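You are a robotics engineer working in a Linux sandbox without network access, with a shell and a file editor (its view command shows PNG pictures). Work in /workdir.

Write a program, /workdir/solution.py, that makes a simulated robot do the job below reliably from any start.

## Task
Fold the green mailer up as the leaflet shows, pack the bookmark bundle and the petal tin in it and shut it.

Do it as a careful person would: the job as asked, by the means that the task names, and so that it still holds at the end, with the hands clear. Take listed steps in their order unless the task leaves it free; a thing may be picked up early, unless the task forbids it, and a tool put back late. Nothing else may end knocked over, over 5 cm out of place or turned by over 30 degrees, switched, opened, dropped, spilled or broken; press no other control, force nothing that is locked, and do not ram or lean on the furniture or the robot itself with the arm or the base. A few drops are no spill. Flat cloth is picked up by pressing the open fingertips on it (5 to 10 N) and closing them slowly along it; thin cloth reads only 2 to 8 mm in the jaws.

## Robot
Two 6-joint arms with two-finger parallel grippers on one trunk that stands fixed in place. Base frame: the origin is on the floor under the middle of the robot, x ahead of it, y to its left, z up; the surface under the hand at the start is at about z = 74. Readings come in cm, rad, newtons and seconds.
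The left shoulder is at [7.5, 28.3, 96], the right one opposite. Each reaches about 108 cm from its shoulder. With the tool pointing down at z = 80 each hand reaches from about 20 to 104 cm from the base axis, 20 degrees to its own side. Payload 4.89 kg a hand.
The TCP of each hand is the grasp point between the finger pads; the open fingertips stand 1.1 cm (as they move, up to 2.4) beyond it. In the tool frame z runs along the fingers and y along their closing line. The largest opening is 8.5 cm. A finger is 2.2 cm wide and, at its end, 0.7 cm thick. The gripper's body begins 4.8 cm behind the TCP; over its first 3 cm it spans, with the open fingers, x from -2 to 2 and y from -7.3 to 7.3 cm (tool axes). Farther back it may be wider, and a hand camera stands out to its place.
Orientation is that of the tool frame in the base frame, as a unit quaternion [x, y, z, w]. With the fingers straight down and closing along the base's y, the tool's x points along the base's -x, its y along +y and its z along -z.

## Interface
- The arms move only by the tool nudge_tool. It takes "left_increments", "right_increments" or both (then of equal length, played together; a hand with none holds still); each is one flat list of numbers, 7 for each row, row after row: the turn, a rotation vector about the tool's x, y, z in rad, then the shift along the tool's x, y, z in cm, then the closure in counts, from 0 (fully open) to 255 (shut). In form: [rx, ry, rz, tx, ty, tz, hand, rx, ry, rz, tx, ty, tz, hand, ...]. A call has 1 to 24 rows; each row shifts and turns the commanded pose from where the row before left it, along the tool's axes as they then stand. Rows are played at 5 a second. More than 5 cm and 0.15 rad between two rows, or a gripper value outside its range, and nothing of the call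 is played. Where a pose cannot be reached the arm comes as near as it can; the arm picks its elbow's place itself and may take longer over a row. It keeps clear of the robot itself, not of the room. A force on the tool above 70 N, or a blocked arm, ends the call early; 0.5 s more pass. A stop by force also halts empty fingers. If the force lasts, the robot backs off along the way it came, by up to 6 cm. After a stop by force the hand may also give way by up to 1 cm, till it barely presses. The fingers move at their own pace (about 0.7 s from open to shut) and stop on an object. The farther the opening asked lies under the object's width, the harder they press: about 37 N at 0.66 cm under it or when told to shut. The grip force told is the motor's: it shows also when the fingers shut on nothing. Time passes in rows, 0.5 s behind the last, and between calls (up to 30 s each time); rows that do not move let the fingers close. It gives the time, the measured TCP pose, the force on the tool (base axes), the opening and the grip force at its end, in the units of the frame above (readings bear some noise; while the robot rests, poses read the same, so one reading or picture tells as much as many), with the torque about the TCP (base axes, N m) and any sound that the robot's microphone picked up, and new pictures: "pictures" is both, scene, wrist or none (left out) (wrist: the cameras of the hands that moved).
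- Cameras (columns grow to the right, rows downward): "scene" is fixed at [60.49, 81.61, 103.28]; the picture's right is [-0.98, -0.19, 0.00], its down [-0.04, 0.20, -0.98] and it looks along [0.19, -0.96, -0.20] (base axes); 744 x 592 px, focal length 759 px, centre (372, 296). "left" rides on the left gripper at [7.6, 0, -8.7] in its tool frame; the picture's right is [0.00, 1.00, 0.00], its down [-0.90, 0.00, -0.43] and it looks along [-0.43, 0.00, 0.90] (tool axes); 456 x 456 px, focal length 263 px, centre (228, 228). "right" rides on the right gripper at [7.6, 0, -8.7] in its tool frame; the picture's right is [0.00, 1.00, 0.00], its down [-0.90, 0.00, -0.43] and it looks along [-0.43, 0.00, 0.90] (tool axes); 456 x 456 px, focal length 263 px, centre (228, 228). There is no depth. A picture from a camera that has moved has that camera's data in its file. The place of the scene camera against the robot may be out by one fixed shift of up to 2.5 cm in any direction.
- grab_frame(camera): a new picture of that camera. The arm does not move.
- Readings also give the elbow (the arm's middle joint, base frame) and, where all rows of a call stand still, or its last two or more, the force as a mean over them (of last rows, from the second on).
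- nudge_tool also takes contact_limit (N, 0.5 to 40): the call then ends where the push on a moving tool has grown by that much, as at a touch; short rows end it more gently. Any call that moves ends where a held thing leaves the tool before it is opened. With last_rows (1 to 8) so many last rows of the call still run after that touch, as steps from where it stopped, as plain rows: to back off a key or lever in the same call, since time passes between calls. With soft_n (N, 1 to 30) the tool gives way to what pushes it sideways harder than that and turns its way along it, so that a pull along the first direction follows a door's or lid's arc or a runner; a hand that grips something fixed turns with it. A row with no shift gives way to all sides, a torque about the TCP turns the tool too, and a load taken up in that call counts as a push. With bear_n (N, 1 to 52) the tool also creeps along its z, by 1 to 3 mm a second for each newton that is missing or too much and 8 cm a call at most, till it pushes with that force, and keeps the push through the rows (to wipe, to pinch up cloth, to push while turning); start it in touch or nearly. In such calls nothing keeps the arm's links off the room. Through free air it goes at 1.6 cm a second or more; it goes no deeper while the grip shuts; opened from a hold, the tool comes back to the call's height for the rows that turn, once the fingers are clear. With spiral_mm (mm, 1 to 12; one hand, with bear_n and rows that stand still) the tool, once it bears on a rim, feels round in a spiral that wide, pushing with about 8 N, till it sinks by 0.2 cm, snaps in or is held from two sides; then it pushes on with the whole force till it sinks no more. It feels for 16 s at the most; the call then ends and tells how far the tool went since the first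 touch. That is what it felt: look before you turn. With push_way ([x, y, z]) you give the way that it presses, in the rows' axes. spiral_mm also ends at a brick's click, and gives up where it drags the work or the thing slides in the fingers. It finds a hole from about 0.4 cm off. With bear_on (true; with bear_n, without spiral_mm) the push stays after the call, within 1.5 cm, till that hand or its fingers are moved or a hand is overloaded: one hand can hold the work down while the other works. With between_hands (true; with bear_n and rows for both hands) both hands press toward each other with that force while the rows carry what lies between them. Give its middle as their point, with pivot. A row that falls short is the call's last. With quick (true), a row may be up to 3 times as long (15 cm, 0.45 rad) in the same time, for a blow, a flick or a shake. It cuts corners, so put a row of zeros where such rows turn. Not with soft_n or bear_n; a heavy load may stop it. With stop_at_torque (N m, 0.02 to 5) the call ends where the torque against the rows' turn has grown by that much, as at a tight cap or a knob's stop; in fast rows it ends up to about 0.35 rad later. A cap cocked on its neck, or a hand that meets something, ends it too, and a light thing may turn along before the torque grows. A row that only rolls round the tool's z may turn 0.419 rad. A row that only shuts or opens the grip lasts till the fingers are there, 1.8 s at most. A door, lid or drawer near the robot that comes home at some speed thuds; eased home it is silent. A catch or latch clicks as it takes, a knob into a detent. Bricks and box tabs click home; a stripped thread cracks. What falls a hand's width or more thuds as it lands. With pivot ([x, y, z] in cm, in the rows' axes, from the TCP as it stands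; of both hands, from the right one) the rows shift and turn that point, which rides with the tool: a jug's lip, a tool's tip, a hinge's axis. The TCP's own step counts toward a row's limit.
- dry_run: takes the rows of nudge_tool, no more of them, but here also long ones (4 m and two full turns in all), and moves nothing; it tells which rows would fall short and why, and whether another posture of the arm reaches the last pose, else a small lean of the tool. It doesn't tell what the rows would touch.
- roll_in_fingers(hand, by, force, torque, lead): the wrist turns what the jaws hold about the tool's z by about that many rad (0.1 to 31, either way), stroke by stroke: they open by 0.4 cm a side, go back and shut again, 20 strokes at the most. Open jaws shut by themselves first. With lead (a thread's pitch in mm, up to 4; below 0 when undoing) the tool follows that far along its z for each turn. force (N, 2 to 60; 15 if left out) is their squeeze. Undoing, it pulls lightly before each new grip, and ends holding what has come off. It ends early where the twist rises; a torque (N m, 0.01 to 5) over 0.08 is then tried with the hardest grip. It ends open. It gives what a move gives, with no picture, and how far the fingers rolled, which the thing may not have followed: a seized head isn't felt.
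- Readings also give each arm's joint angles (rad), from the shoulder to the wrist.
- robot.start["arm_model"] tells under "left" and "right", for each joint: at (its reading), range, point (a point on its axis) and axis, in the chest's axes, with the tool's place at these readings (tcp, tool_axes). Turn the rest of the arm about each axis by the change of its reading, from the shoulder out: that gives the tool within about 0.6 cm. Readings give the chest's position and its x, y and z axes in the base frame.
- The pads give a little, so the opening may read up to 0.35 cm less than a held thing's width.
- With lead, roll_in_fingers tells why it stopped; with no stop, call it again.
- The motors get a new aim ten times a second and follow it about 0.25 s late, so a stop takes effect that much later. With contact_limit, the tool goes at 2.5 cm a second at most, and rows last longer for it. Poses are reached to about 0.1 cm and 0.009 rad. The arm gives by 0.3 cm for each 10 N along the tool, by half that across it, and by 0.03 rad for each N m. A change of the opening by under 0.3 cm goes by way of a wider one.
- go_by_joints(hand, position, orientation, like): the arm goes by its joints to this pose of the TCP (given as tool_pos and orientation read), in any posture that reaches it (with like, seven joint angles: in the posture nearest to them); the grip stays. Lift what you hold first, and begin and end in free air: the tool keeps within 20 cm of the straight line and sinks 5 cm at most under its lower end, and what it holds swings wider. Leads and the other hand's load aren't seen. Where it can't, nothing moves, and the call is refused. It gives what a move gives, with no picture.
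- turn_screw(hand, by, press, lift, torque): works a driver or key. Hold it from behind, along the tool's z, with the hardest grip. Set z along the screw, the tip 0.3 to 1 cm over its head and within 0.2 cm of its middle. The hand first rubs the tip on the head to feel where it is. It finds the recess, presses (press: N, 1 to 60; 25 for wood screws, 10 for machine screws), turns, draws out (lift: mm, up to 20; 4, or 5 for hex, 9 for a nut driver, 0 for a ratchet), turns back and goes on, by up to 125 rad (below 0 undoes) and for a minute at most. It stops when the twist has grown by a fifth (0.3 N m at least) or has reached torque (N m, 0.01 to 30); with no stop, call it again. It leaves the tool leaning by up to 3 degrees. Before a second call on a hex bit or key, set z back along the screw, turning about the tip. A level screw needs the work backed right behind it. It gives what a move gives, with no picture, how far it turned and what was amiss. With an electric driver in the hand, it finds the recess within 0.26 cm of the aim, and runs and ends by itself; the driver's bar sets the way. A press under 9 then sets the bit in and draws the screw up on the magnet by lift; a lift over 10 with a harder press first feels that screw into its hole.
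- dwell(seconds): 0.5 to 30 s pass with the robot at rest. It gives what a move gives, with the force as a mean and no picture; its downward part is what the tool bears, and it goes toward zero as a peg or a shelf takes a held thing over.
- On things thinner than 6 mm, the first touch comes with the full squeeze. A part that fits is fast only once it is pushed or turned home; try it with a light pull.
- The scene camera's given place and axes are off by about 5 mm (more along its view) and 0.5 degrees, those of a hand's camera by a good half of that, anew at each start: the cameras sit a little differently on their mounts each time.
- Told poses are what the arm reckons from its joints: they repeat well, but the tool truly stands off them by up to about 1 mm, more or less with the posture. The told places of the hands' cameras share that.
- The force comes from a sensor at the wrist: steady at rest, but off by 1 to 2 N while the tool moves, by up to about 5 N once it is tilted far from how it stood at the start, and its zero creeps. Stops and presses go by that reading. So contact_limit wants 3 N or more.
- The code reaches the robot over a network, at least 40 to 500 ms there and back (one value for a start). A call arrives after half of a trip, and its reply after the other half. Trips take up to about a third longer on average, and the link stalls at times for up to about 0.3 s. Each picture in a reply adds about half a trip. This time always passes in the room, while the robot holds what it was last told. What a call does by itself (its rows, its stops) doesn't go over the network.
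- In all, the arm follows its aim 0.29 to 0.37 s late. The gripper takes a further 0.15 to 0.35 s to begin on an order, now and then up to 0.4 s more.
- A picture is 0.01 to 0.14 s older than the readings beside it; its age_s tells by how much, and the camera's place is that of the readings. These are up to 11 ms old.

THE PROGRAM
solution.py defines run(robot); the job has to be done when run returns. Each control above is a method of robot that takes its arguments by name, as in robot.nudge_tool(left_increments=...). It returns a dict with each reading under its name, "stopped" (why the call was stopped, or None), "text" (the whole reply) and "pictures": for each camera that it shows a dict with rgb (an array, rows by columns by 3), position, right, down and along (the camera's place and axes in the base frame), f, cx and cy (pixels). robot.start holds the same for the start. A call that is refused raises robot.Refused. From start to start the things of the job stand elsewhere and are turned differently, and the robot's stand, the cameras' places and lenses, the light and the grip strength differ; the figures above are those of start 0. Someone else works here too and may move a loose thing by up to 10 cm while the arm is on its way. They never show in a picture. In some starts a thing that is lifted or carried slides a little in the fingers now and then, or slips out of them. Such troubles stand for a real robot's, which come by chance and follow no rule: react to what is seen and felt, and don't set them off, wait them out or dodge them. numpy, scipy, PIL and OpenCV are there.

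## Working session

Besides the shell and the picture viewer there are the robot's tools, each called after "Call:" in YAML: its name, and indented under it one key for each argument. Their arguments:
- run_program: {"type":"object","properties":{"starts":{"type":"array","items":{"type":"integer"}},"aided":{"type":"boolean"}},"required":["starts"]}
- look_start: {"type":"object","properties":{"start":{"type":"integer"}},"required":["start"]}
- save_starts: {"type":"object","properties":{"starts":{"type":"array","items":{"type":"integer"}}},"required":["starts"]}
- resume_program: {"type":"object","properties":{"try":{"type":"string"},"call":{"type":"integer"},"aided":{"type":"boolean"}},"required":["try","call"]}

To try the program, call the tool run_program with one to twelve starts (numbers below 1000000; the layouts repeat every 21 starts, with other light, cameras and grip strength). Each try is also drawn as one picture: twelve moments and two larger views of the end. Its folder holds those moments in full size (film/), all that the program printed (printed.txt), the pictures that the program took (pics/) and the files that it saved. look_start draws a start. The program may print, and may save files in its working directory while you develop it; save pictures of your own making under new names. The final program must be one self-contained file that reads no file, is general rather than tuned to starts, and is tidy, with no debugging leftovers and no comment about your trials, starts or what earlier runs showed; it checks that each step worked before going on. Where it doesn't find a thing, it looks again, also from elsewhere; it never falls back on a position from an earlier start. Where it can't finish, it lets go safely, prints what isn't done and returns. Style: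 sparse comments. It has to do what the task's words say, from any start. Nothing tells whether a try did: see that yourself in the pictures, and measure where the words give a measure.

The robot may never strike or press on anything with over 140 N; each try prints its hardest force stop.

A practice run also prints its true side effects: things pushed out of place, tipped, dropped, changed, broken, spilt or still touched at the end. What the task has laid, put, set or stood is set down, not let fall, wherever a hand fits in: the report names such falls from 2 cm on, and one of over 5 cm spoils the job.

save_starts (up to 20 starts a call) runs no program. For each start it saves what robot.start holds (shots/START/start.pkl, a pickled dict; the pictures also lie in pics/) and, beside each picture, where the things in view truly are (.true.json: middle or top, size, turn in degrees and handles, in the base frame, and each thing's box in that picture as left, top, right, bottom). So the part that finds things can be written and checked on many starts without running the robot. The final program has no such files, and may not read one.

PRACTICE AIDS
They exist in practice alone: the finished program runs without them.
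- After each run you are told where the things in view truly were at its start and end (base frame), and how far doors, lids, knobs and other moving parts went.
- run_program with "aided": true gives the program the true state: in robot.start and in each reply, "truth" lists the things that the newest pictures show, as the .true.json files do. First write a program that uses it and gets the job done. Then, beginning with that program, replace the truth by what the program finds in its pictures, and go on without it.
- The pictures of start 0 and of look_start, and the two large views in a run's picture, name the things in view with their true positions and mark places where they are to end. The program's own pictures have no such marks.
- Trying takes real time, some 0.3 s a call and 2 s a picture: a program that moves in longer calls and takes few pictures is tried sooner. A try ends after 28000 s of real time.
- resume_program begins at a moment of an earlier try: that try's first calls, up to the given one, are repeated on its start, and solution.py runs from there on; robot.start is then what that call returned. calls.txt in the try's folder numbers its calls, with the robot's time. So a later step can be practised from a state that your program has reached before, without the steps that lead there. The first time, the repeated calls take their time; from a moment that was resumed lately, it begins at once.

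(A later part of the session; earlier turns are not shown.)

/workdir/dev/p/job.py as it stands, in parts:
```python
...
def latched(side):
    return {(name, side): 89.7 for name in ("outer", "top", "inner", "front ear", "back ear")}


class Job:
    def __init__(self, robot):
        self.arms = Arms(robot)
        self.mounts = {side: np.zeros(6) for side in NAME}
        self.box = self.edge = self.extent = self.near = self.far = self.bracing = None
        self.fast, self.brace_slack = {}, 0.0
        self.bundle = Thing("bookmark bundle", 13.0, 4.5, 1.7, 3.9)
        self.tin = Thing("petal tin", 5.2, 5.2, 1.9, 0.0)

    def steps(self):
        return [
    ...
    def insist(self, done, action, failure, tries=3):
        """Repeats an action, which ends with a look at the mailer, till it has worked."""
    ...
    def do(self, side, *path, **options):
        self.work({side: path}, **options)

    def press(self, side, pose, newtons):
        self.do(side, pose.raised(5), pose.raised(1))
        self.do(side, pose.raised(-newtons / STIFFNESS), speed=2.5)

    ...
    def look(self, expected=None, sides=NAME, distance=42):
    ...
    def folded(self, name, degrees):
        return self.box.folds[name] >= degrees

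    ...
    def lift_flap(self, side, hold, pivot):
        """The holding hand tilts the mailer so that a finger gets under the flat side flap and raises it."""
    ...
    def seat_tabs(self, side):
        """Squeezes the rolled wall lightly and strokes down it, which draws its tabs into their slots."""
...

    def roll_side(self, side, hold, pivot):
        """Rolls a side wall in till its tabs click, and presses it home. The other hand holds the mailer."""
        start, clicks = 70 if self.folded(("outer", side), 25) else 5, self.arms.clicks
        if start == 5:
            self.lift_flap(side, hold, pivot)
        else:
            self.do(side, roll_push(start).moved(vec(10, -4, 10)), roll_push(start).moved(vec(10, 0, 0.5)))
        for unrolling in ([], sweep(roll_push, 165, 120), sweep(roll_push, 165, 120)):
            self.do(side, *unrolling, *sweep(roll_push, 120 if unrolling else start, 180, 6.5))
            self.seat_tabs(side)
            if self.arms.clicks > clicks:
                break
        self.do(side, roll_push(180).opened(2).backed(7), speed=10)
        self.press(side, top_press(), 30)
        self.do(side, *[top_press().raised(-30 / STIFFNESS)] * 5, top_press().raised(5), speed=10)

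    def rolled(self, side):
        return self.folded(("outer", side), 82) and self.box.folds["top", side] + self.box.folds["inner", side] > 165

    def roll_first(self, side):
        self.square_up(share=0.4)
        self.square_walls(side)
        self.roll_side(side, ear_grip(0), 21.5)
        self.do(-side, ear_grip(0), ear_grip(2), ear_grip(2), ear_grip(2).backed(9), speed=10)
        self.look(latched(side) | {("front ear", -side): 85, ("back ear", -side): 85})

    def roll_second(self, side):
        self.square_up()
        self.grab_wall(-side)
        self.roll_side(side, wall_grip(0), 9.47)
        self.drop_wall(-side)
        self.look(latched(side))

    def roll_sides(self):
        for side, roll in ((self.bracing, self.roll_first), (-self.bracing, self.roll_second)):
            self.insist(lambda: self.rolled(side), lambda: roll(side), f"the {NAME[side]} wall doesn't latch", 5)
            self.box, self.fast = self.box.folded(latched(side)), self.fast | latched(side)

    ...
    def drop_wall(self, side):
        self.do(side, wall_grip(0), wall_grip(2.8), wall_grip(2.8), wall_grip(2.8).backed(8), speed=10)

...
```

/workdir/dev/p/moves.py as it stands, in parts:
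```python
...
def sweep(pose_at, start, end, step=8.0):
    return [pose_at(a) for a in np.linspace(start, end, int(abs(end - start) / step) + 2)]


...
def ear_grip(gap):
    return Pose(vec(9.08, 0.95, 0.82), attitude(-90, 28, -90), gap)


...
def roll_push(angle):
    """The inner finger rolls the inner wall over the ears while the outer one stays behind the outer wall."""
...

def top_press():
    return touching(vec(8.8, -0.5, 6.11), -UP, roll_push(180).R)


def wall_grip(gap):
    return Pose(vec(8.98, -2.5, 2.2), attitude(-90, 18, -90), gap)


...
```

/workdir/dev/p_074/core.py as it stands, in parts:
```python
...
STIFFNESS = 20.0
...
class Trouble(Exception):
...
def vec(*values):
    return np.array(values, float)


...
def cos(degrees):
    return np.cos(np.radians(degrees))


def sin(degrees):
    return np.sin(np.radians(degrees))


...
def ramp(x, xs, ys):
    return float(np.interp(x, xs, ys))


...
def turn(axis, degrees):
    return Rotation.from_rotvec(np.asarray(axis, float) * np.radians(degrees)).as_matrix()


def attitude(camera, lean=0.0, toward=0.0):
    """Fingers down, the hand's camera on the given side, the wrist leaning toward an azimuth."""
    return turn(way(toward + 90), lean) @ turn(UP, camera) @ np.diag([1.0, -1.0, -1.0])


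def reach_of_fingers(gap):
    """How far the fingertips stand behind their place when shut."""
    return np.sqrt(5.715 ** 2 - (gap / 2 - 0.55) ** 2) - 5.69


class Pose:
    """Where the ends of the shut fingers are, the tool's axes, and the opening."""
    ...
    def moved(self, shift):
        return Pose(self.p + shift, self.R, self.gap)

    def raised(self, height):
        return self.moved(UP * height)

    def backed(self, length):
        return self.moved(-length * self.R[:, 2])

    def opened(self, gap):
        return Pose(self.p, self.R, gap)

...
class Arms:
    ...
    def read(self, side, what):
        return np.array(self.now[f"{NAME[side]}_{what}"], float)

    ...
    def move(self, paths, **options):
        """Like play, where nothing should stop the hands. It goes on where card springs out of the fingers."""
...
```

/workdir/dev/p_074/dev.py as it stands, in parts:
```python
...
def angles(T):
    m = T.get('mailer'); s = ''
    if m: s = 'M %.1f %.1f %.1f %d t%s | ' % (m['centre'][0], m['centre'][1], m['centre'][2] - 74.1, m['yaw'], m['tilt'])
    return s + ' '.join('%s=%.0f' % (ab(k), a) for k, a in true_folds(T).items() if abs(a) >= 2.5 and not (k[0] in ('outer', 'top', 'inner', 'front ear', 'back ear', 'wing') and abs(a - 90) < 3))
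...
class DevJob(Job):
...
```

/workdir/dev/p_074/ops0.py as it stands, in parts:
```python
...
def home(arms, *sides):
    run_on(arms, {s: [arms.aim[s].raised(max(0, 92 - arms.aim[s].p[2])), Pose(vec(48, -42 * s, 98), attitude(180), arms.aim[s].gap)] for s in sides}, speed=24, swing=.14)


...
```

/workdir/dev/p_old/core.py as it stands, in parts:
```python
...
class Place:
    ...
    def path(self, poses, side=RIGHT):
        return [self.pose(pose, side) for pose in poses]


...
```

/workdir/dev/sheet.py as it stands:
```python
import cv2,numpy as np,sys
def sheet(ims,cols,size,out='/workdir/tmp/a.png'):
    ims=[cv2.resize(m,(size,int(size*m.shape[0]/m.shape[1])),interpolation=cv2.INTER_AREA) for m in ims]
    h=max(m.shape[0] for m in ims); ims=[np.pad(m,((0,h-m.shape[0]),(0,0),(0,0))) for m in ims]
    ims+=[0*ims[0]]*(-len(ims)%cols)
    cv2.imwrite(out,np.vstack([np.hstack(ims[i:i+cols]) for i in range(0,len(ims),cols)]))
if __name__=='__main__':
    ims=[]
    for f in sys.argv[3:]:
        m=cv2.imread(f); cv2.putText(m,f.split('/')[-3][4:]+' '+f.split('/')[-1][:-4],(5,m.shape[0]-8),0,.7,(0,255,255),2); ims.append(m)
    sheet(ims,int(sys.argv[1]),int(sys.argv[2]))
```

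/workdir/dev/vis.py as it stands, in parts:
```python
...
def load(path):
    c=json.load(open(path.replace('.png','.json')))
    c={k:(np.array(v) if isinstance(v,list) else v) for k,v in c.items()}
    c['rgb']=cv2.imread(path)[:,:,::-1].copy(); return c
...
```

```bash
cd /workdir; for f in $(ls runs/0[3-7]*/log.txt); do c=$(grep -c -i 'click' $f); r=$(grep -c -E 'look roll_(first|second)' $f); l=$(grep -c 'look latch_side' $f); [ $r -gt 0 ] && echo "c$c r$r l$l"; done | sort | uniq -c; for f in $(ls runs/0[3-7]*/log.txt); do c=$(grep -c -i 'click' $f); r=$(grep -c -E 'look roll_(first|second)' $f);  [ $r -gt 0 ] && [ $c -ne $r ] && { echo $f; grep -E -i 'click|look (roll_|latch)' $f | cut -c1-170; }; done; grep -h -i click runs/0[3-7]*/log.txt | sed -E 's/#[0-9]+//' | sort | uniq -c | sort -rn | head; python3 dev/sheet.py 2 456 runs/076_start260/pics/284_right.png runs/076_start260/pics/285_left.png
```

```text
      1 c0 r1 l0
     33 c2 r2 l0
      3 c2 r2 l1
runs/076_start260/log.txt
#244 613s look roll_first M 68.5 6.9 0.0 -88 t0 | F=74 Rfe=84 Rbe=85 Ro=52 Rt=32 Ri=76 Lfe=86 Lbe=85 B=66 | err 0.03 0.04 -0.2 Rfe+5 Rbe+9 Ro+48 Rt+58 Ri+13
    124    NOTE heard: click, click
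      1    NOTE heard: click, click / stopped in row 4 (left hand): the held thing left the tool
```

View /workdir/tmp/a.png

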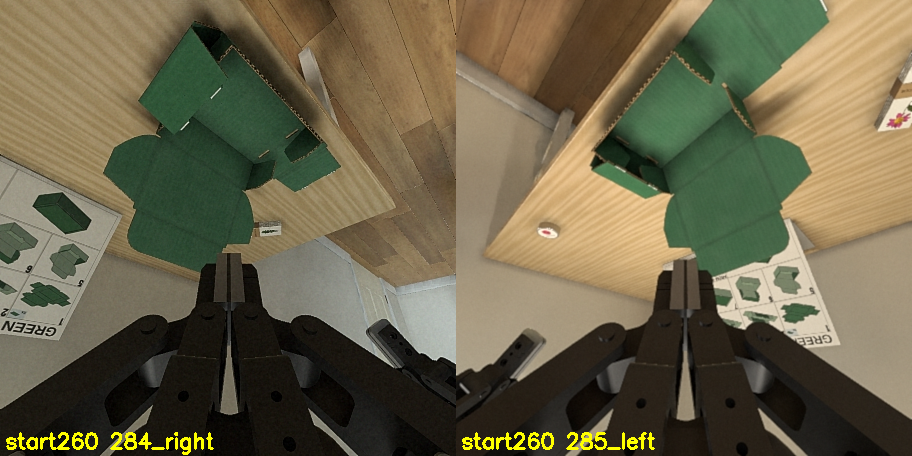

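```bash
cd /workdir; ls runs/076_start260/pics/*.png | xargs -n1 basename | tr '\n' ' '; cat dev/sheet.py; grep -E '^(199|20[0-9]) ' runs/076_start260/calls.txt
```

```text
201_right.png 204_right.png 205_left.png 208_scene.png 210_scene.png 213_scene.png 215_scene.png 217_scene.png 219_scene.png 221_scene.png 223_scene.png 225_scene.png 227_scene.png 229_scene.png 232_scene.png 234_scene.png 236_scene.png 238_scene.png 240_right.png 242_scene.png 244_scene.png 247_scene.png 249_scene.png 251_scene.png 253_scene.png 255_scene.png 257_scene.png 259_scene.png 261_scene.png 263_scene.png 265_scene.png 267_scene.png 269_scene.png 271_scene.png 273_scene.png 275_scene.png 277_scene.png 279_scene.png 281_scene.png 284_right.png 285_left.png import cv2,numpy as np,sys
def sheet(ims,cols,size,out='/workdir/tmp/a.png'):
    ims=[cv2.resize(m,(size,int(size*m.shape[0]/m.shape[1])),interpolation=cv2.INTER_AREA) for m in ims]
    h=max(m.shape[0] for m in ims); ims=[np.pad(m,((0,h-m.shape[0]),(0,0),(0,0))) for m in ims]
    ims+=[0*ims[0]]*(-len(ims)%cols)
    cv2.imwrite(out,np.vstack([np.hstack(ims[i:i+cols]) for i in range(0,len(ims),cols)]))
if __name__=='__main__':
    ims=[]
    for f in sys.argv[3:]:
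        m=cv2.imread(f); cv2.putText(m,f.split('/')[-3][4:]+' '+f.split('/')[-1][:-4],(5,m.shape[0]-8),0,.7,(0,255,255),2); ims.append(m)
    sheet(ims,int(sys.argv[1]),int(sys.argv[2]))
199 541.0 s grab_frame
200 547.1 s nudge_tool
201 547.4 s grab_frame
202 552.5 s nudge_tool
203 552.7 s grab_frame
204 554.9 s nudge_tool
205 556.0 s nudge_tool
206 556.3 s grab_frame
207 559.8 s nudge_tool
208 560.1 s grab_frame
209 562.5 s nudge_tool
```

```bash
cd /workdir; cat > tmp/crop.py <<'E'
import sys,cv2,json,numpy as np
sys.path.insert(0,'/workdir/dev'); from sheet import sheet
run=sys.argv[1]; P=np.array(eval(sys.argv[2]),float); ims=[]
for n in sys.argv[3:]:
    f=f'/workdir/runs/{run}/pics/{n}_scene'; m=cv2.imread(f+'.png'); j=json.load(open(f+'.json'))
    d=P-j['position']; u=j['cx']+j['f']*(d@j['right'])/(d@j['along']); v=j['cy']+j['f']*(d@j['down'])/(d@j['along'])
    c=cv2.resize(cv2.getRectSubPix(m,(200,160),(u,v)),None,fx=2.5,fy=2.5,interpolation=cv2.INTER_CUBIC); cv2.putText(c,n,(5,20),0,.7,(0,255,255),2); ims.append(c)
sheet(ims,3,500)
E
python3 tmp/crop.py 076_start260 "(68.5,-2,80)" 242 244 247 249 251 253
```

```text
(no output)
```

View /workdir/tmp/a.png

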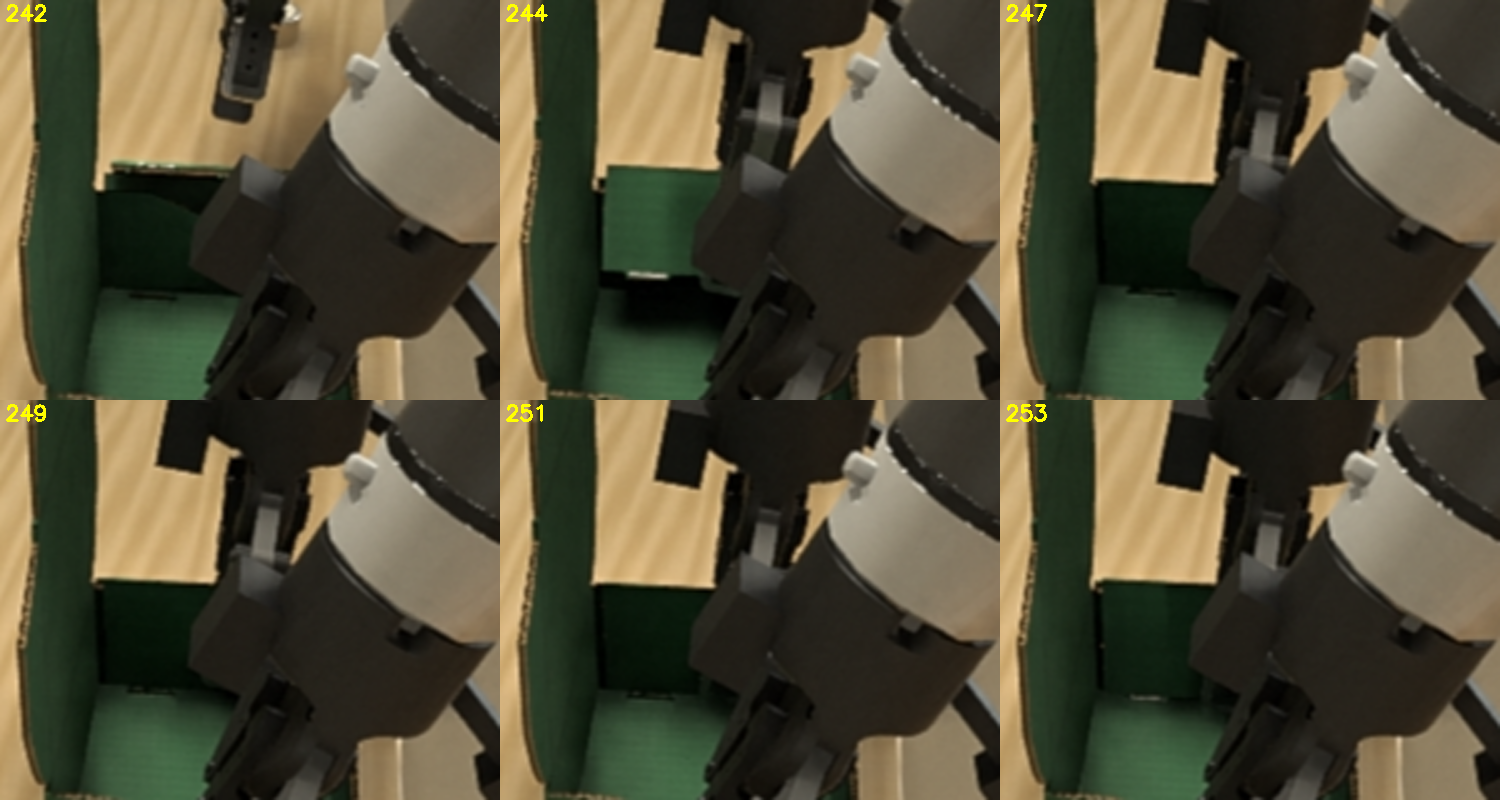

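```bash
cd /workdir/dev; cp -r p p_076; python3 - <<'E'
import re
j=open('p/job.py').read()
old=j[j.index("    def roll_side(self"):j.index("    def rolled(self")]
new='''    def roll_side(self, side, hold, pivot):
        """Rolls a side wall in till its tabs click, and presses it home. The other hand holds the mailer.

        Gives the angles that the wall should now have.
        """
        flat, clicks = not self.folded(("outer", side), 25), self.arms.clicks
        if flat:
            self.lift_flap(side, hold, pivot)
            self.do(side, *sweep(roll_push, 5, 180, 6.5))
            self.seat_tabs(side)
        else:
            self.do(side, roll_push(70).moved(vec(10, -4, 10)), roll_push(70).moved(vec(10, 0, 0.5)))
        for _ in range(2):
            if self.arms.clicks == clicks:
                self.roll_again(side, flat)
                flat = True
        self.do(side, roll_push(180).opened(2).backed(7), speed=10)
        if self.arms.clicks == clicks:
            return sprung(side)
        self.press(side, top_press(), 30)
        self.do(side, *[top_press().raised(-30 / STIFFNESS)] * 5, top_press().raised(5), speed=10)
        return latched(side)

    def roll_again(self, side, shut):
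        """A wall that has been rolled before bends at its inner crease alone, unless its top is bent down first."""
        self.do(side, *(sweep(roll_push, 165, 80) if shut else [roll_push(70)]))
        self.do(side, top_bend(3, 7.4), top_bend(1.4, 6.8), top_bend(1.4, 6.8), speed=8)
        self.do(side, top_bend(1.4, 5.4), top_bend(1.4, 5.4), speed=3)
        self.do(side, top_bend(3, 5.8), top_bend(3, 5.8), *sweep(roll_push, 140, 180, 6.5), speed=8)
        self.seat_tabs(side)

'''
j=j.replace(old,new)
j=j.replace('''        self.roll_side(side, ear_grip(0), 21.5)
''','''        expected = self.roll_side(side, ear_grip(0), 21.5)
''').replace('self.look(latched(side) | {("front ear", -side)','self.look(expected | {("front ear", -side)')
j=j.replace('''        self.roll_side(side, wall_grip(0), 9.47)
        self.drop_wall(-side)
        self.look(latched(side))''','''        expected = self.roll_side(side, wall_grip(0), 9.47)
        self.drop_wall(-side)
        self.look(expected)''')
j=j.replace('''

class Job:''','''

def sprung(side):
    return {("outer", side): 52, ("top", side): 45, ("inner", side): 70}


class Job:''',1)
open('p/job.py','w').write(j)
m=open('p/moves.py').read()
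m=m.replace('''def top_press():''','''def top_bend(gap, height):
    """The outer finger keeps the outer wall upright while the inner one, at that height, bears on its top."""
    R = attitude(-90, 45, 0)
    outer_tip = vec(9.6, -0.5, height - gap * sin(45))
    return Pose(outer_tip - vec(cos(45), 0, -sin(45)) * gap / 2 - R[:, 2] * reach_of_fingers(gap), turn(X, 9) @ R, gap)


def top_press():''')
open('p/moves.py','w').write(m)
E
cat > ../tmp/x.py <<'E'
def _rs(s):
    s.do(-1, ear_grip(0), ear_grip(2), ear_grip(2), ear_grip(2).backed(9), speed=10)
    s.look(sprung(1) | {("front ear", -1): 85, ("back ear", -1): 85})
    s.insist(lambda: s.rolled(1), lambda: s.roll_first(1), 'no', 1); raise Trouble('x')
DevJob.roll_sides = _rs
E
EXTRA=tmp/x.py ./mk "snap=('roll_again','seat_tabs','roll_side')" 074_start260 68
```

```text
resume 074_start260 160
```

Call:
resume_program:
  try: "074_start260"
  call: 160
  aided: true

```text
start 260: the program ran to its end; ended at 602 s after 65 calls; force stops 0; side effects: none; picture: runs/077_start260/film.png
truly, at the start (base frame, cm): green mailer middle [73.6, -9.5, 74.1], turned -124.0 degrees; bookmark bundle middle [81.2, 25.7, 74.8], turned -36.0 degrees; green mailer inside top [73.9, -9.7, 74.3], turned -124.0 degrees; petal tin middle [67.9, -37.8, 74.9], turned 56.0 degrees; green mailer right inner wall middle [63.2, -25.1, 74.1], turned to 0.0 degrees (shut 90.0, open 0.0); green mailer right wall top middle [65.0, -22.4, 74.1], turned to 0.0 degrees (shut 90.0, open 0.0); green mailer right outer wall middle [66.8, -19.7, 74.1], turned to -0.0 degrees (shut 90.0, open 0.0); green mailer right front ear middle [60.2, -14.4, 74.1], turned to -0.0 degrees (shut 90.0, open 0.0); green mailer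 right back ear middle [74.2, -23.7, 74.1], turned to 0.0 degrees (shut 90.0, open 0.0); green mailer front wall middle [66.5, -4.8, 74.1], turned to 0.0 degrees (shut 90.0, open 0.0); green mailer right lid wing middle [82.1, -27.5, 74.1], turned to 0.0 degrees (shut 90.0, open 0.0); green mailer left front ear middle [72.9, 4.7, 74.1], turned to -0.0 degrees (shut 90.0, open 0.0); green mailer back wall middle [80.7, -14.2, 74.1], turned to -0.0 degrees (shut 90.0, open 0.0); green mailer lid middle [87.7, -18.9, 74.1], turned to -0.0 degrees (shut 90.0, open 0.0); green mailer left outer wall middle [80.3, 0.7, 74.1], turned to -0.0 degrees (shut 90.0, open 0.0); green mailer left wall top middle [82.1, 3.4, 74.1], turned to 0.0 degrees (shut 90.0, open 0.0)
truly, at the end (base frame, cm): green mailer middle [68.6, 6.9, 74.1], turned -88.0 degrees; bookmark bundle middle [88.1, 33.6, 74.8], turned -35.0 degrees; green mailer inside top [69.0, 6.9, 74.3], turned -88.0 degrees; petal tin middle [67.9, -37.8, 74.9], turned 56.0 degrees; green mailer right inner wall middle [68.8, -3.3, 80.4], turned to 71.8 degrees (shut 90.0, open 0.0); green mailer tuck flap middle [81.9, 7.3, 91.9], turned to 0.5 degrees (shut 90.0, open 0.0); green mailer left lid wing middle [78.5, 17.5, 84.6], turned to 0.1 degrees (shut 90.0, open 0.0); green mailer right lid wing middle [79.0, -3.1, 84.6], turned to 0.0 degrees (shut 90.0, open 0.0); green mailer right wall top middle [68.9, -6.0, 79.1], turned to 36.2 degrees (shut 90.0, open 0.0); green mailer left front ear middle [64.3, 16.0, 77.5], turned to 86.4 degrees (shut 90.0, open 0.0); green mailer right front ear middle [64.8, -2.4, 77.5], turned to 84.4 degrees (shut 90.0, open 0.0); green mailer lid middle [78.7, 7.2, 84.5],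 turned to 0.2 degrees (shut 90.0, open 0.0); green mailer right outer wall middle [68.9, -4.2, 76.4], turned to 51.8 degrees (shut 90.0, open 0.0); green mailer left back ear middle [72.8, 16.3, 77.7], turned to 84.6 degrees (shut 90.0, open 0.0); green mailer right back ear middle [73.3, -2.2, 77.7], turned to 85.3 degrees (shut 90.0, open 0.0); green mailer front wall middle [62.1, 6.7, 76.9], turned to 74.3 degrees (shut 90.0, open 0.0)
truly, parts that move: green mailer right inner wall turns from 90 (shut) to 0 (open) degrees: 0 at the start, 0 to 120.9 on the way, 71.8 at the end; green mailer right wall top turns from 90 (shut) to 0 (open) degrees: 0 at the start, 0 to 61.1 on the way, 36.2 at the end; green mailer right outer wall turns from 90 (shut) to 0 (open) degrees: -0 at the start, -0 to 90.5 on the way, 51.8 at the end; green mailer right front ear turns from 90 (shut) to 0 (open) degrees: -0 at the start, -0 to 90 on the way, 84.4 at the end; green mailer right back ear turns from 90 (shut) to 0 (open) degrees: 0 at the start, 0 to 92.7 on the way, 85.3 at the end; green mailer front wall turns from 90 (shut) to 0 (open) degrees: 0 at the start, 0 to 92.4 on the way, 74.3 at the end; green mailer right lid wing turns from 90 (shut) to 0 (open) degrees: 0 at the start, 0 to 0 on the way, 0 at the end; green mailer left front ear turns from 90 (shut) to 0 (open) degrees: -0 at the start, -0 to 89.6 on the way, 86.4 at the end
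```

```bash
cd /workdir; dev/logs 077 . 200
```

```text
== 077_start260
#164 465s _rs M 68.5 6.9 -88 F=74 Rfe=84 Rbe=85 Ro=51 Rt=36 Ri=71 Lfe=86 Lbe=85 B=67 | err 0.06 0.07 -0.3 Rfe+5 Rt+11 Ri-8
#184 537s square_walls M 68.5 6.8 -89 F=87 B=87 Rfe=84 | err 0.01 0.09 0.4 Rfe+5
#186 544s roll_side 11 r* F[1 1 1] g6.12 l F[4 1 23] g0.32 M 68.5 6.8 -89 F=87 B=87 Rfe=84 Ro=51 Rt=34 Ri=71
#188 546s roll_again 2 r* F[3 2 2] g6.12 l F[4 1 24] g0.32 M 68.5 6.8 -89 F=87 Ro=85 Rt=34 Ri=71 B=88
#190 549s roll_again 3 r* F[2 3 1] g1.44 l F[3 0 24] g0.32 M 68.5 6.8 0.1 -89 t1 | F=87 Rt=35 Ri=71 B=87
#192 552s roll_again 4 r* F[3 0 15] g1.64 l F[3 1 23] g0.32 M 68.5 6.8 -89 F=87 Ro=86 Rt=56 B=88
 #193 NOTE stopped in row 15 (right hand): the held thing left the tool
#195 558s roll_again 5 r* F[-3 -1 0] g1.00 l F[2 -1 12] g0.32 M 68.6 6.8 -88 F=87 Rt=59 Ri=120 B=88
#197 561s seat_tabs 4 r* F[-1 0 1] g0.92 l F[2 -2 12] g0.32 M 68.6 6.8 -88 F=87 Rt=60 Ri=120 B=88
#199 563s seat_tabs 6 r* F[-4 1 1] g0.92 l F[1 -2 12] g0.32 M 68.6 6.8 -88 F=87 Rt=60 Ri=120 B=88
#201 565s seat_tabs 7 r* F[1 -1 16] g0.96 l F[2 -1 11] g0.32 M 68.6 6.8 -88 F=87 Rt=61 Ri=118 B=88
#203 568s seat_tabs 8 r* F[-1 1 1] g1.96 l F[2 -2 13] g0.32 M 68.6 6.8 -88 F=87 Rt=58 Ri=115 B=88
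#205 573s roll_again 2 r* F[2 2 0] g6.20 l F[-1 -4 14] g0.28 M 68.6 6.8 0.2 -88 t1 | F=87 Ro=82 Rt=30 Ri=72 B=86
#207 575s roll_again 3 r* F[3 2 -1] g1.52 l F[-2 -3 14] g0.32 M 68.6 6.8 0.3 -88 t2 | F=87 Ro=84 Rt=36 Ri=94 B=84
#209 577s roll_again 4 r* F[1 1 15] g1.60 l F[0 -2 14] g0.32 M 68.7 6.8 -88 F=87 Ro=85 Rt=45 Ri=95 B=88
#211 582s roll_again 5 r* F[-4 0 1] g1.04 l F[0 -2 14] g0.32 M 68.7 6.8 -88 F=88 Rt=58 Ri=121 B=88
#213 585s seat_tabs 4 r* F[-4 0 1] g0.92 l F[1 -1 13] g0.32 M 68.6 6.8 -88 F=88 Rt=59 Ri=120 B=87
#215 587s seat_tabs 6 r* F[-3 0 1] g0.96 l F[1 -1 13] g0.32 M 68.7 6.8 -88 F=88 Rt=60 Ri=120 B=88
#217 590s seat_tabs 7 r* F[1 -1 16] g0.96 l F[1 0 13] g0.32 M 68.7 6.8 -88 F=88 Rt=61 Ri=118 B=88
#219 592s seat_tabs 8 r* F[-2 0 0] g2.00 l F[1 -2 13] g0.32 M 68.7 6.8 -88 F=88 Rt=58 Ri=116 B=88
#221 595s roll_side 16 r* F[0 1 1] g1.96 l F[2 -1 14] g0.32 M 68.7 6.7 -88 F=88 Rfe=85 Rbe=85 Ro=52 Rt=36 Ri=72 B=87
#225 601s roll_first M 68.6 6.9 -88 F=74 Rfe=84 Rbe=85 Ro=52 Rt=36 Ri=72 Lfe=86 Lbe=85 B=67 | err -0.00 0.07 -0.3 Rfe+5 Rt+11 Ri-8
#225 601s TROUBLE Trouble('no') insist:915 < _rs:1631 < run:1622
```

```bash
cd /workdir/dev; python3 - <<'E'
j=open('p/job.py').read()
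j=j.replace('''        self.do(side, top_bend(1.4, 5.4), top_bend(1.4, 5.4), speed=3)
''','''        self.do(side, top_bend(1.4, 5.4).moved(-0.2 * X), speed=3)
        self.do(side, top_bend(1.4, 4.8).moved(-0.4 * X), speed=3)
        self.do(side, top_bend(1.4, 4.2).moved(-0.6 * X), speed=3)
''')
open('p/job.py','w').write(j)
E
EXTRA=tmp/x.py ./mk "snap=('roll_again','seat_tabs','roll_side')" 074_start260 68
```

```text
resume 074_start260 160
```

Call:
resume_program:
  try: "074_start260"
  call: 160
  aided: true

```text
start 260: the program ran to its end; ended at 622 s after 78 calls; force stops 0; side effects: none; picture: runs/078_start260/film.png
truly, at the start (base frame, cm): green mailer middle [73.6, -9.5, 74.1], turned -124.0 degrees; bookmark bundle middle [81.2, 25.7, 74.8], turned -36.0 degrees; green mailer inside top [73.9, -9.7, 74.3], turned -124.0 degrees; petal tin middle [67.9, -37.8, 74.9], turned 56.0 degrees; green mailer right inner wall middle [63.2, -25.1, 74.1], turned to 0.0 degrees (shut 90.0, open 0.0); green mailer right wall top middle [65.0, -22.4, 74.1], turned to 0.0 degrees (shut 90.0, open 0.0); green mailer right outer wall middle [66.8, -19.7, 74.1], turned to -0.0 degrees (shut 90.0, open 0.0); green mailer right front ear middle [60.2, -14.4, 74.1], turned to -0.0 degrees (shut 90.0, open 0.0); green mailer right back ear middle [74.2, -23.7, 74.1], turned to 0.0 degrees (shut 90.0, open 0.0); green mailer front wall middle [66.5, -4.8, 74.1], turned to 0.0 degrees (shut 90.0, open 0.0); green mailer right lid wing middle [82.1, -27.5, 74.1], turned to 0.0 degrees (shut 90.0, open 0.0); green mailer left front ear middle [72.9, 4.7, 74.1], turned to -0.0 degrees (shut 90.0, open 0.0); green mailer back wall middle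 [80.7, -14.2, 74.1], turned to -0.0 degrees (shut 90.0, open 0.0); green mailer lid middle [87.7, -18.9, 74.1], turned to -0.0 degrees (shut 90.0, open 0.0); green mailer left outer wall middle [80.3, 0.7, 74.1], turned to -0.0 degrees (shut 90.0, open 0.0); green mailer left wall top middle [82.1, 3.4, 74.1], turned to 0.0 degrees (shut 90.0, open 0.0)
truly, at the end (base frame, cm): green mailer middle [68.5, 6.8, 74.1], turned -88.0 degrees; bookmark bundle middle [88.1, 33.6, 74.8], turned -35.0 degrees; green mailer inside top [68.9, 6.8, 74.3], turned -88.0 degrees; petal tin middle [67.9, -37.8, 74.9], turned 56.0 degrees; green mailer tuck flap middle [75.1, 7.0, 93.4], turned to 0.5 degrees (shut 90.0, open 0.0); green mailer left lid wing middle [74.4, 17.3, 85.5], turned to 0.1 degrees (shut 90.0, open 0.0); green mailer right lid wing middle [75.1, -3.3, 85.5], turned to 0.0 degrees (shut 90.0, open 0.0); green mailer lid middle [74.7, 7.0, 85.4], turned to 0.2 degrees (shut 90.0, open 0.0); green mailer right wall top middle [68.8, -2.2, 80.0], turned to 89.9 degrees (shut 90.0, open 0.0); green mailer left front ear middle [64.9, 15.9, 77.0], turned to 86.4 degrees (shut 90.0, open 0.0); green mailer right front ear middle [65.5, -2.3, 77.0], turned to 89.5 degrees (shut 90.0, open 0.0); green mailer right outer wall middle [68.8, -2.5, 77.1], turned to 89.5 degrees (shut 90.0, open 0.0); green mailer right inner wall middle [68.8, -1.8, 77.1], turned to 89.4 degrees (shut 90.0, open 0.0); green mailer left back ear middle [71.5, 16.1, 77.0], turned to 84.7 degrees (shut 90.0, open 0.0); green mailer front wall middle [62.7, 6.6, 77.0], turned to 87.1 degrees (shut 90.0, open 0.0); green mailer right back ear middle [72.1, -2.1, 77.0], turned to 89.5 degrees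 (shut 90.0, open 0.0)
truly, parts that move: green mailer right inner wall turns from 90 (shut) to 0 (open) degrees: 0 at the start, 0 to 112.9 on the way, 89.4 at the end; green mailer right wall top turns from 90 (shut) to 0 (open) degrees: 0 at the start, 0 to 91.2 on the way, 89.9 at the end; green mailer right outer wall turns from 90 (shut) to 0 (open) degrees: -0 at the start, -0 to 90.4 on the way, 89.5 at the end; green mailer right front ear turns from 90 (shut) to 0 (open) degrees: -0 at the start, -0 to 90 on the way, 89.5 at the end; green mailer right back ear turns from 90 (shut) to 0 (open) degrees: 0 at the start, 0 to 93.2 on the way, 89.5 at the end; green mailer front wall turns from 90 (shut) to 0 (open) degrees: 0 at the start, 0 to 92.4 on the way, 87.1 at the end; green mailer right lid wing turns from 90 (shut) to 0 (open) degrees: 0 at the start, 0 to 0 on the way, 0 at the end; green mailer left front ear turns from 90 (shut) to 0 (open) degrees: -0 at the start, -0 to 89.2 on the way, 86.4 at the end
```

```bash
cd /workdir; dev/logs 078 . 200
```

```text
== 078_start260
#164 465s _rs M 68.5 6.9 -88 F=74 Rfe=84 Rbe=85 Ro=51 Rt=36 Ri=71 Lfe=86 Lbe=85 B=67 | err 0.06 0.07 -0.3 Rfe+5 Rt+11 Ri-8
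#184 537s square_walls M 68.4 6.7 -89 F=87 B=87 Rfe=84 | err -0.05 0.17 0.4 Rfe+5
#186 546s roll_side 11 r* F[1 2 1] g6.12 l F[3 -2 22] g0.32 M 68.5 6.7 -89 F=87 B=87 Rfe=84 Ro=51 Rt=34 Ri=71
#188 548s roll_again 2 r* F[2 2 1] g6.12 l F[3 -3 25] g0.32 M 68.5 6.7 -89 F=87 Ro=85 Rt=34 Ri=71 B=88
#190 550s roll_again 3 r* F[2 2 1] g1.40 l F[3 -2 23] g0.32 M 68.5 6.7 -89 F=87 Rt=36 Ri=71 B=87
#192 552s roll_again 4 r* F[3 1 14] g1.60 l F[3 0 23] g0.32 M 68.5 6.8 -89 F=87 Rt=58 B=88
#194 555s roll_again 5 r* F[5 1 22] g1.72 l F[4 -2 23] g0.32 M 68.5 6.8 -89 F=87 Rt=77 Ri=86 B=88
#196 557s roll_again 6 r* F[8 -3 31] g1.80 l F[3 0 22] g0.32 M 68.5 6.8 -89 F=87 Rt=85 Ri=81 B=88
#198 561s roll_again 7 r* F[0 0 5] g0.92 l F[1 -3 24] g0.32 M 68.5 6.8 -88 F=87 Rt=67 Ri=113 B=88
#200 564s seat_tabs 4 r* F[0 0 4] g0.92 l F[2 -3 23] g0.32 M 68.5 6.8 -88 F=87 Rt=67 Ri=113 B=88
#202 566s seat_tabs 6 r* F[0 1 6] g0.92 l F[1 -2 24] g0.32 M 68.5 6.8 -88 F=87 Rt=67 Ri=113 B=88
#204 569s seat_tabs 7 r* F[2 1 16] g0.92 l F[2 -2 23] g0.32 M 68.5 6.8 -88 F=87 Rt=74 Ri=106 B=88
#206 571s seat_tabs 8 r* F[0 1 1] g1.96 l F[2 -2 25] g0.32 M 68.5 6.8 -88 F=87 Rt=74 Ri=105 B=87
#208 576s roll_again 2 r* F[1 1 0] g6.20 l F[1 -2 23] g0.32 M 68.5 6.8 -88 F=87 Rt=74 Ri=105 B=87
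#210 578s roll_again 3 r* F[1 2 1] g1.36 l F[0 -2 25] g0.32 M 68.5 6.8 -88 F=87 Rt=72 Ri=107 B=87
 #211 NOTE heard: click, click
#212 580s roll_again 4 r* F[-2 2 12] g1.52 l F[1 -1 23] g0.32 M 68.5 6.8 -88 F=87 Rt=80 Ri=99 B=88
#214 582s roll_again 5 r* F[3 0 22] g1.68 l F[1 0 23] g0.32 M 68.5 6.8 -88 F=87 Rt=80 Ri=99 B=88
#216 584s roll_again 6 r* F[4 -2 30] g1.80 l F[1 0 22] g0.32 M 68.5 6.8 -88 F=87 B=88
#218 588s roll_again 7 r* F[-2 0 2] g1.00 l F[1 -1 23] g0.32 M 68.5 6.8 -88 F=87 B=88
#220 591s seat_tabs 4 r* F[-3 0 5] g0.96 l F[1 -3 25] g0.32 M 68.5 6.8 -88 F=87 B=88
#222 594s seat_tabs 6 r* F[-1 1 1] g0.96 l F[1 -1 23] g0.32 M 68.5 6.8 -88 F=87 B=87
#224 597s seat_tabs 7 r* F[2 -1 19] g0.92 l F[1 -2 24] g0.32 M 68.5 6.8 -88 F=87 B=88
#226 599s seat_tabs 8 r* F[0 0 0] g1.96 l F[1 -2 24] g0.32 M 68.5 6.8 -88 F=87 B=87
#228 602s roll_side 16 r* F[0 0 0] g1.96 l F[1 -2 22] g0.32 M 68.5 6.8 -88 F=87 B=87
#230 604s roll_side 19 r* F[0 1 1] l F[1 -3 25] g0.32 M 68.5 6.8 -88 F=87 B=87
#232 607s roll_side 19 r* F[1 -3 27] l F[1 0 22] g0.32 M 68.6 6.8 -88 F=87 B=89
#234 610s roll_side 20 r* F[0 1 0] l F[1 -1 26] g0.32 M 68.6 6.8 -88 F=87 B=88
#238 621s roll_first M 68.5 6.8 -88 F=87 Lfe=86 Lbe=85 B=87 | err -0.01 0.09 0.1 Ro+3
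#238 621s TROUBLE Trouble('x') _rs:1633 < run:1624
```

```bash
cd /workdir/dev; python3 - <<'E'
j=open('p/job.py').read()
old=j[j.index("    def roll_side(self"):j.index("    def rolled(self")]
new='''    def bend_top(self, side, *approach):
        """A wall that is rolled anew bends at its inner crease alone, unless its top is pressed down first."""
        self.do(side, *approach)
        self.do(side, top_bend(3, 7.4), top_bend(1.4, 6.8), top_bend(1.4, 6.8), speed=8)
        self.do(side, top_bend(1.4, 5.4), *[top_bend(1.4, 4.2)] * 3, speed=3)
        self.do(side, *[top_bend(3, 5.8)] * 2, speed=8)

    def roll_side(self, side, hold, pivot):
        """Rolls a side wall in till its tabs click, while the other hand holds the mailer. Gives its likely angles."""
        flat, clicks = not self.folded(("outer", side), 25), self.arms.clicks
        if flat:
            self.lift_flap(side, hold, pivot)
        else:
            self.bend_top(side, *map(roll_push(70).moved, (vec(10, -4, 10), vec(10, 0, 0.5), vec(0, 0, 0))))
        for start in (5 if flat else 140, 140, 140):
            if self.arms.clicks == clicks:
                self.do(side, *sweep(roll_push, start, 180, 6.5))
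                self.seat_tabs(side)
            if self.arms.clicks == clicks:
                self.bend_top(side, *sweep(roll_push, 165, 80))
        self.arms.move({side: [self.arms.aim[side].backed(8)]}, speed=10)
        if self.arms.clicks == clicks:
            return sprung(side)
        self.press(side, top_press(), 30)
        self.do(side, *[top_press().raised(-30 / STIFFNESS)] * 5, top_press().raised(5), speed=10)
        return latched(side)

'''
j=j.replace(old,new)
j=j.replace('("top", side): 45, ("inner", side): 70}','("top", side): 40, ("inner", side): 70}')
open('p/job.py','w').write(j)
m=open('p/moves.py').read()
m=m.replace("outer_tip = vec(9.6, -0.5, height - gap * sin(45))","outer_tip = vec(ramp(height, (4.2, 5.4, 5.8), (9.0, 9.4, 9.6)), -0.5, height - gap * sin(45))")
open('p/moves.py','w').write(m)
E
cat > ../tmp/x.py <<'E'
def _rs(s):
    e = s.roll_side(1, ear_grip(0), 21.5)
    s.do(-1, ear_grip(0), ear_grip(2), ear_grip(2), ear_grip(2).backed(9), speed=10)
    s.look(e | {("front ear", -1): 85, ("back ear", -1): 85})
    s.insist(lambda: s.rolled(1), lambda: s.roll_first(1), 'no', 1); Job.roll_sides(s); raise Trouble('x')
DevJob.roll_sides = _rs
E
EXTRA=tmp/x.py ./mk "snap=('bend_top','seat_tabs','roll_side')" 074_start260 66
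```

```text
resume 074_start260 133
```

Call:
resume_program:
  try: "074_start260"
  call: 133
  aided: true

```text
start 260: the program ran to its end; ended at 690 s after 154 calls; force stops 0; side effects: none; picture: runs/079_start260/film.png
truly, at the start (base frame, cm): green mailer middle [73.6, -9.5, 74.1], turned -124.0 degrees; bookmark bundle middle [81.2, 25.7, 74.8], turned -36.0 degrees; green mailer inside top [73.9, -9.7, 74.3], turned -124.0 degrees; petal tin middle [67.9, -37.8, 74.9], turned 56.0 degrees; green mailer right inner wall middle [63.2, -25.1, 74.1], turned to 0.0 degrees (shut 90.0, open 0.0); green mailer right wall top middle [65.0, -22.4, 74.1], turned to 0.0 degrees (shut 90.0, open 0.0); green mailer right outer wall middle [66.8, -19.7, 74.1], turned to -0.0 degrees (shut 90.0, open 0.0); green mailer right front ear middle [60.2, -14.4, 74.1], turned to -0.0 degrees (shut 90.0, open 0.0); green mailer right back ear middle [74.2, -23.7, 74.1], turned to 0.0 degrees (shut 90.0, open 0.0); green mailer front wall middle [66.5, -4.8, 74.1], turned to 0.0 degrees (shut 90.0, open 0.0); green mailer right lid wing middle [82.1, -27.5, 74.1], turned to 0.0 degrees (shut 90.0, open 0.0); green mailer left front ear middle [72.9, 4.7, 74.1], turned to -0.0 degrees (shut 90.0, open 0.0); green mailer back wall middle [80.7, -14.2, 74.1], turned to -0.0 degrees (shut 90.0, open 0.0); green mailer lid middle [87.7, -18.9, 74.1], turned to -0.0 degrees (shut 90.0, open 0.0); green mailer left outer wall middle [80.3, 0.7, 74.1], turned to -0.0 degrees (shut 90.0, open 0.0); green mailer left wall top middle [82.1, 3.4, 74.1], turned to 0.0 degrees (shut 90.0, open 0.0)
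truly, at the end (base frame, cm): green mailer middle [69.1, 6.7, 74.1], turned -88.0 degrees; bookmark bundle middle [88.1, 33.6, 74.8], turned -35.0 degrees; green mailer inside top [69.5, 6.7, 74.3], turned -88.0 degrees; petal tin middle [67.9, -37.8, 74.9], turned 56.0 degrees; green mailer tuck flap middle [75.7, 6.9, 93.4], turned to 0.5 degrees (shut 90.0, open 0.0); green mailer left lid wing middle [74.9, 17.2, 85.5], turned to 0.1 degrees (shut 90.0, open 0.0); green mailer right lid wing middle [75.8, -3.4, 85.5], turned to 0.0 degrees (shut 90.0, open 0.0); green mailer lid middle [75.3, 6.9, 85.4], turned to 0.2 degrees (shut 90.0, open 0.0); green mailer left wall top middle [68.7, 15.7, 79.9], turned to 92.8 degrees (shut 90.0, open 0.0); green mailer right wall top middle [69.5, -2.4, 80.0], turned to 89.1 degrees (shut 90.0, open 0.0); green mailer left front ear middle [65.4, 15.5, 77.0], turned to 89.5 degrees (shut 90.0, open 0.0); green mailer right front ear middle [66.2, -2.5, 77.0], turned to 89.5 degrees (shut 90.0, open 0.0); green mailer left outer wall middle [68.7, 16.0, 77.1], turned to 89.5 degrees (shut 90.0, open 0.0); green mailer left inner wall middle [68.7, 15.3, 77.1], turned to 86.5 degrees (shut 90.0, open 0.0); green mailer right inner wall middle [69.4, -2.0, 77.1], turned to 90.2 degrees (shut 90.0, open 0.0); green mailer right outer wall middle [69.5, -2.7, 77.1], turned to 89.5 degrees (shut 90.0, open 0.0)
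truly, parts that move: green mailer right inner wall turns from 90 (shut) to 0 (open) degrees: 0 at the start, 0 to 118.4 on the way, 90.2 at the end; green mailer right wall top turns from 90 (shut) to 0 (open) degrees: 0 at the start, 0 to 90.6 on the way, 89.1 at the end; green mailer right outer wall turns from 90 (shut) to 0 (open) degrees: -0 at the start, -0 to 90.4 on the way, 89.5 at the end; green mailer right front ear turns from 90 (shut) to 0 (open) degrees: -0 at the start, -0 to 90.8 on the way, 89.5 at the end; green mailer right back ear turns from 90 (shut) to 0 (open) degrees: 0 at the start, 0 to 94.9 on the way, 89.5 at the end; green mailer front wall turns from 90 (shut) to 0 (open) degrees: 0 at the start, 0 to 92.4 on the way, 87.1 at the end; green mailer right lid wing turns from 90 (shut) to 0 (open) degrees: 0 at the start, 0 to 0 on the way, 0 at the end; green mailer left front ear turns from 90 (shut) to 0 (open) degrees: -0 at the start, -0 to 89.9 on the way, 89.5 at the end
```

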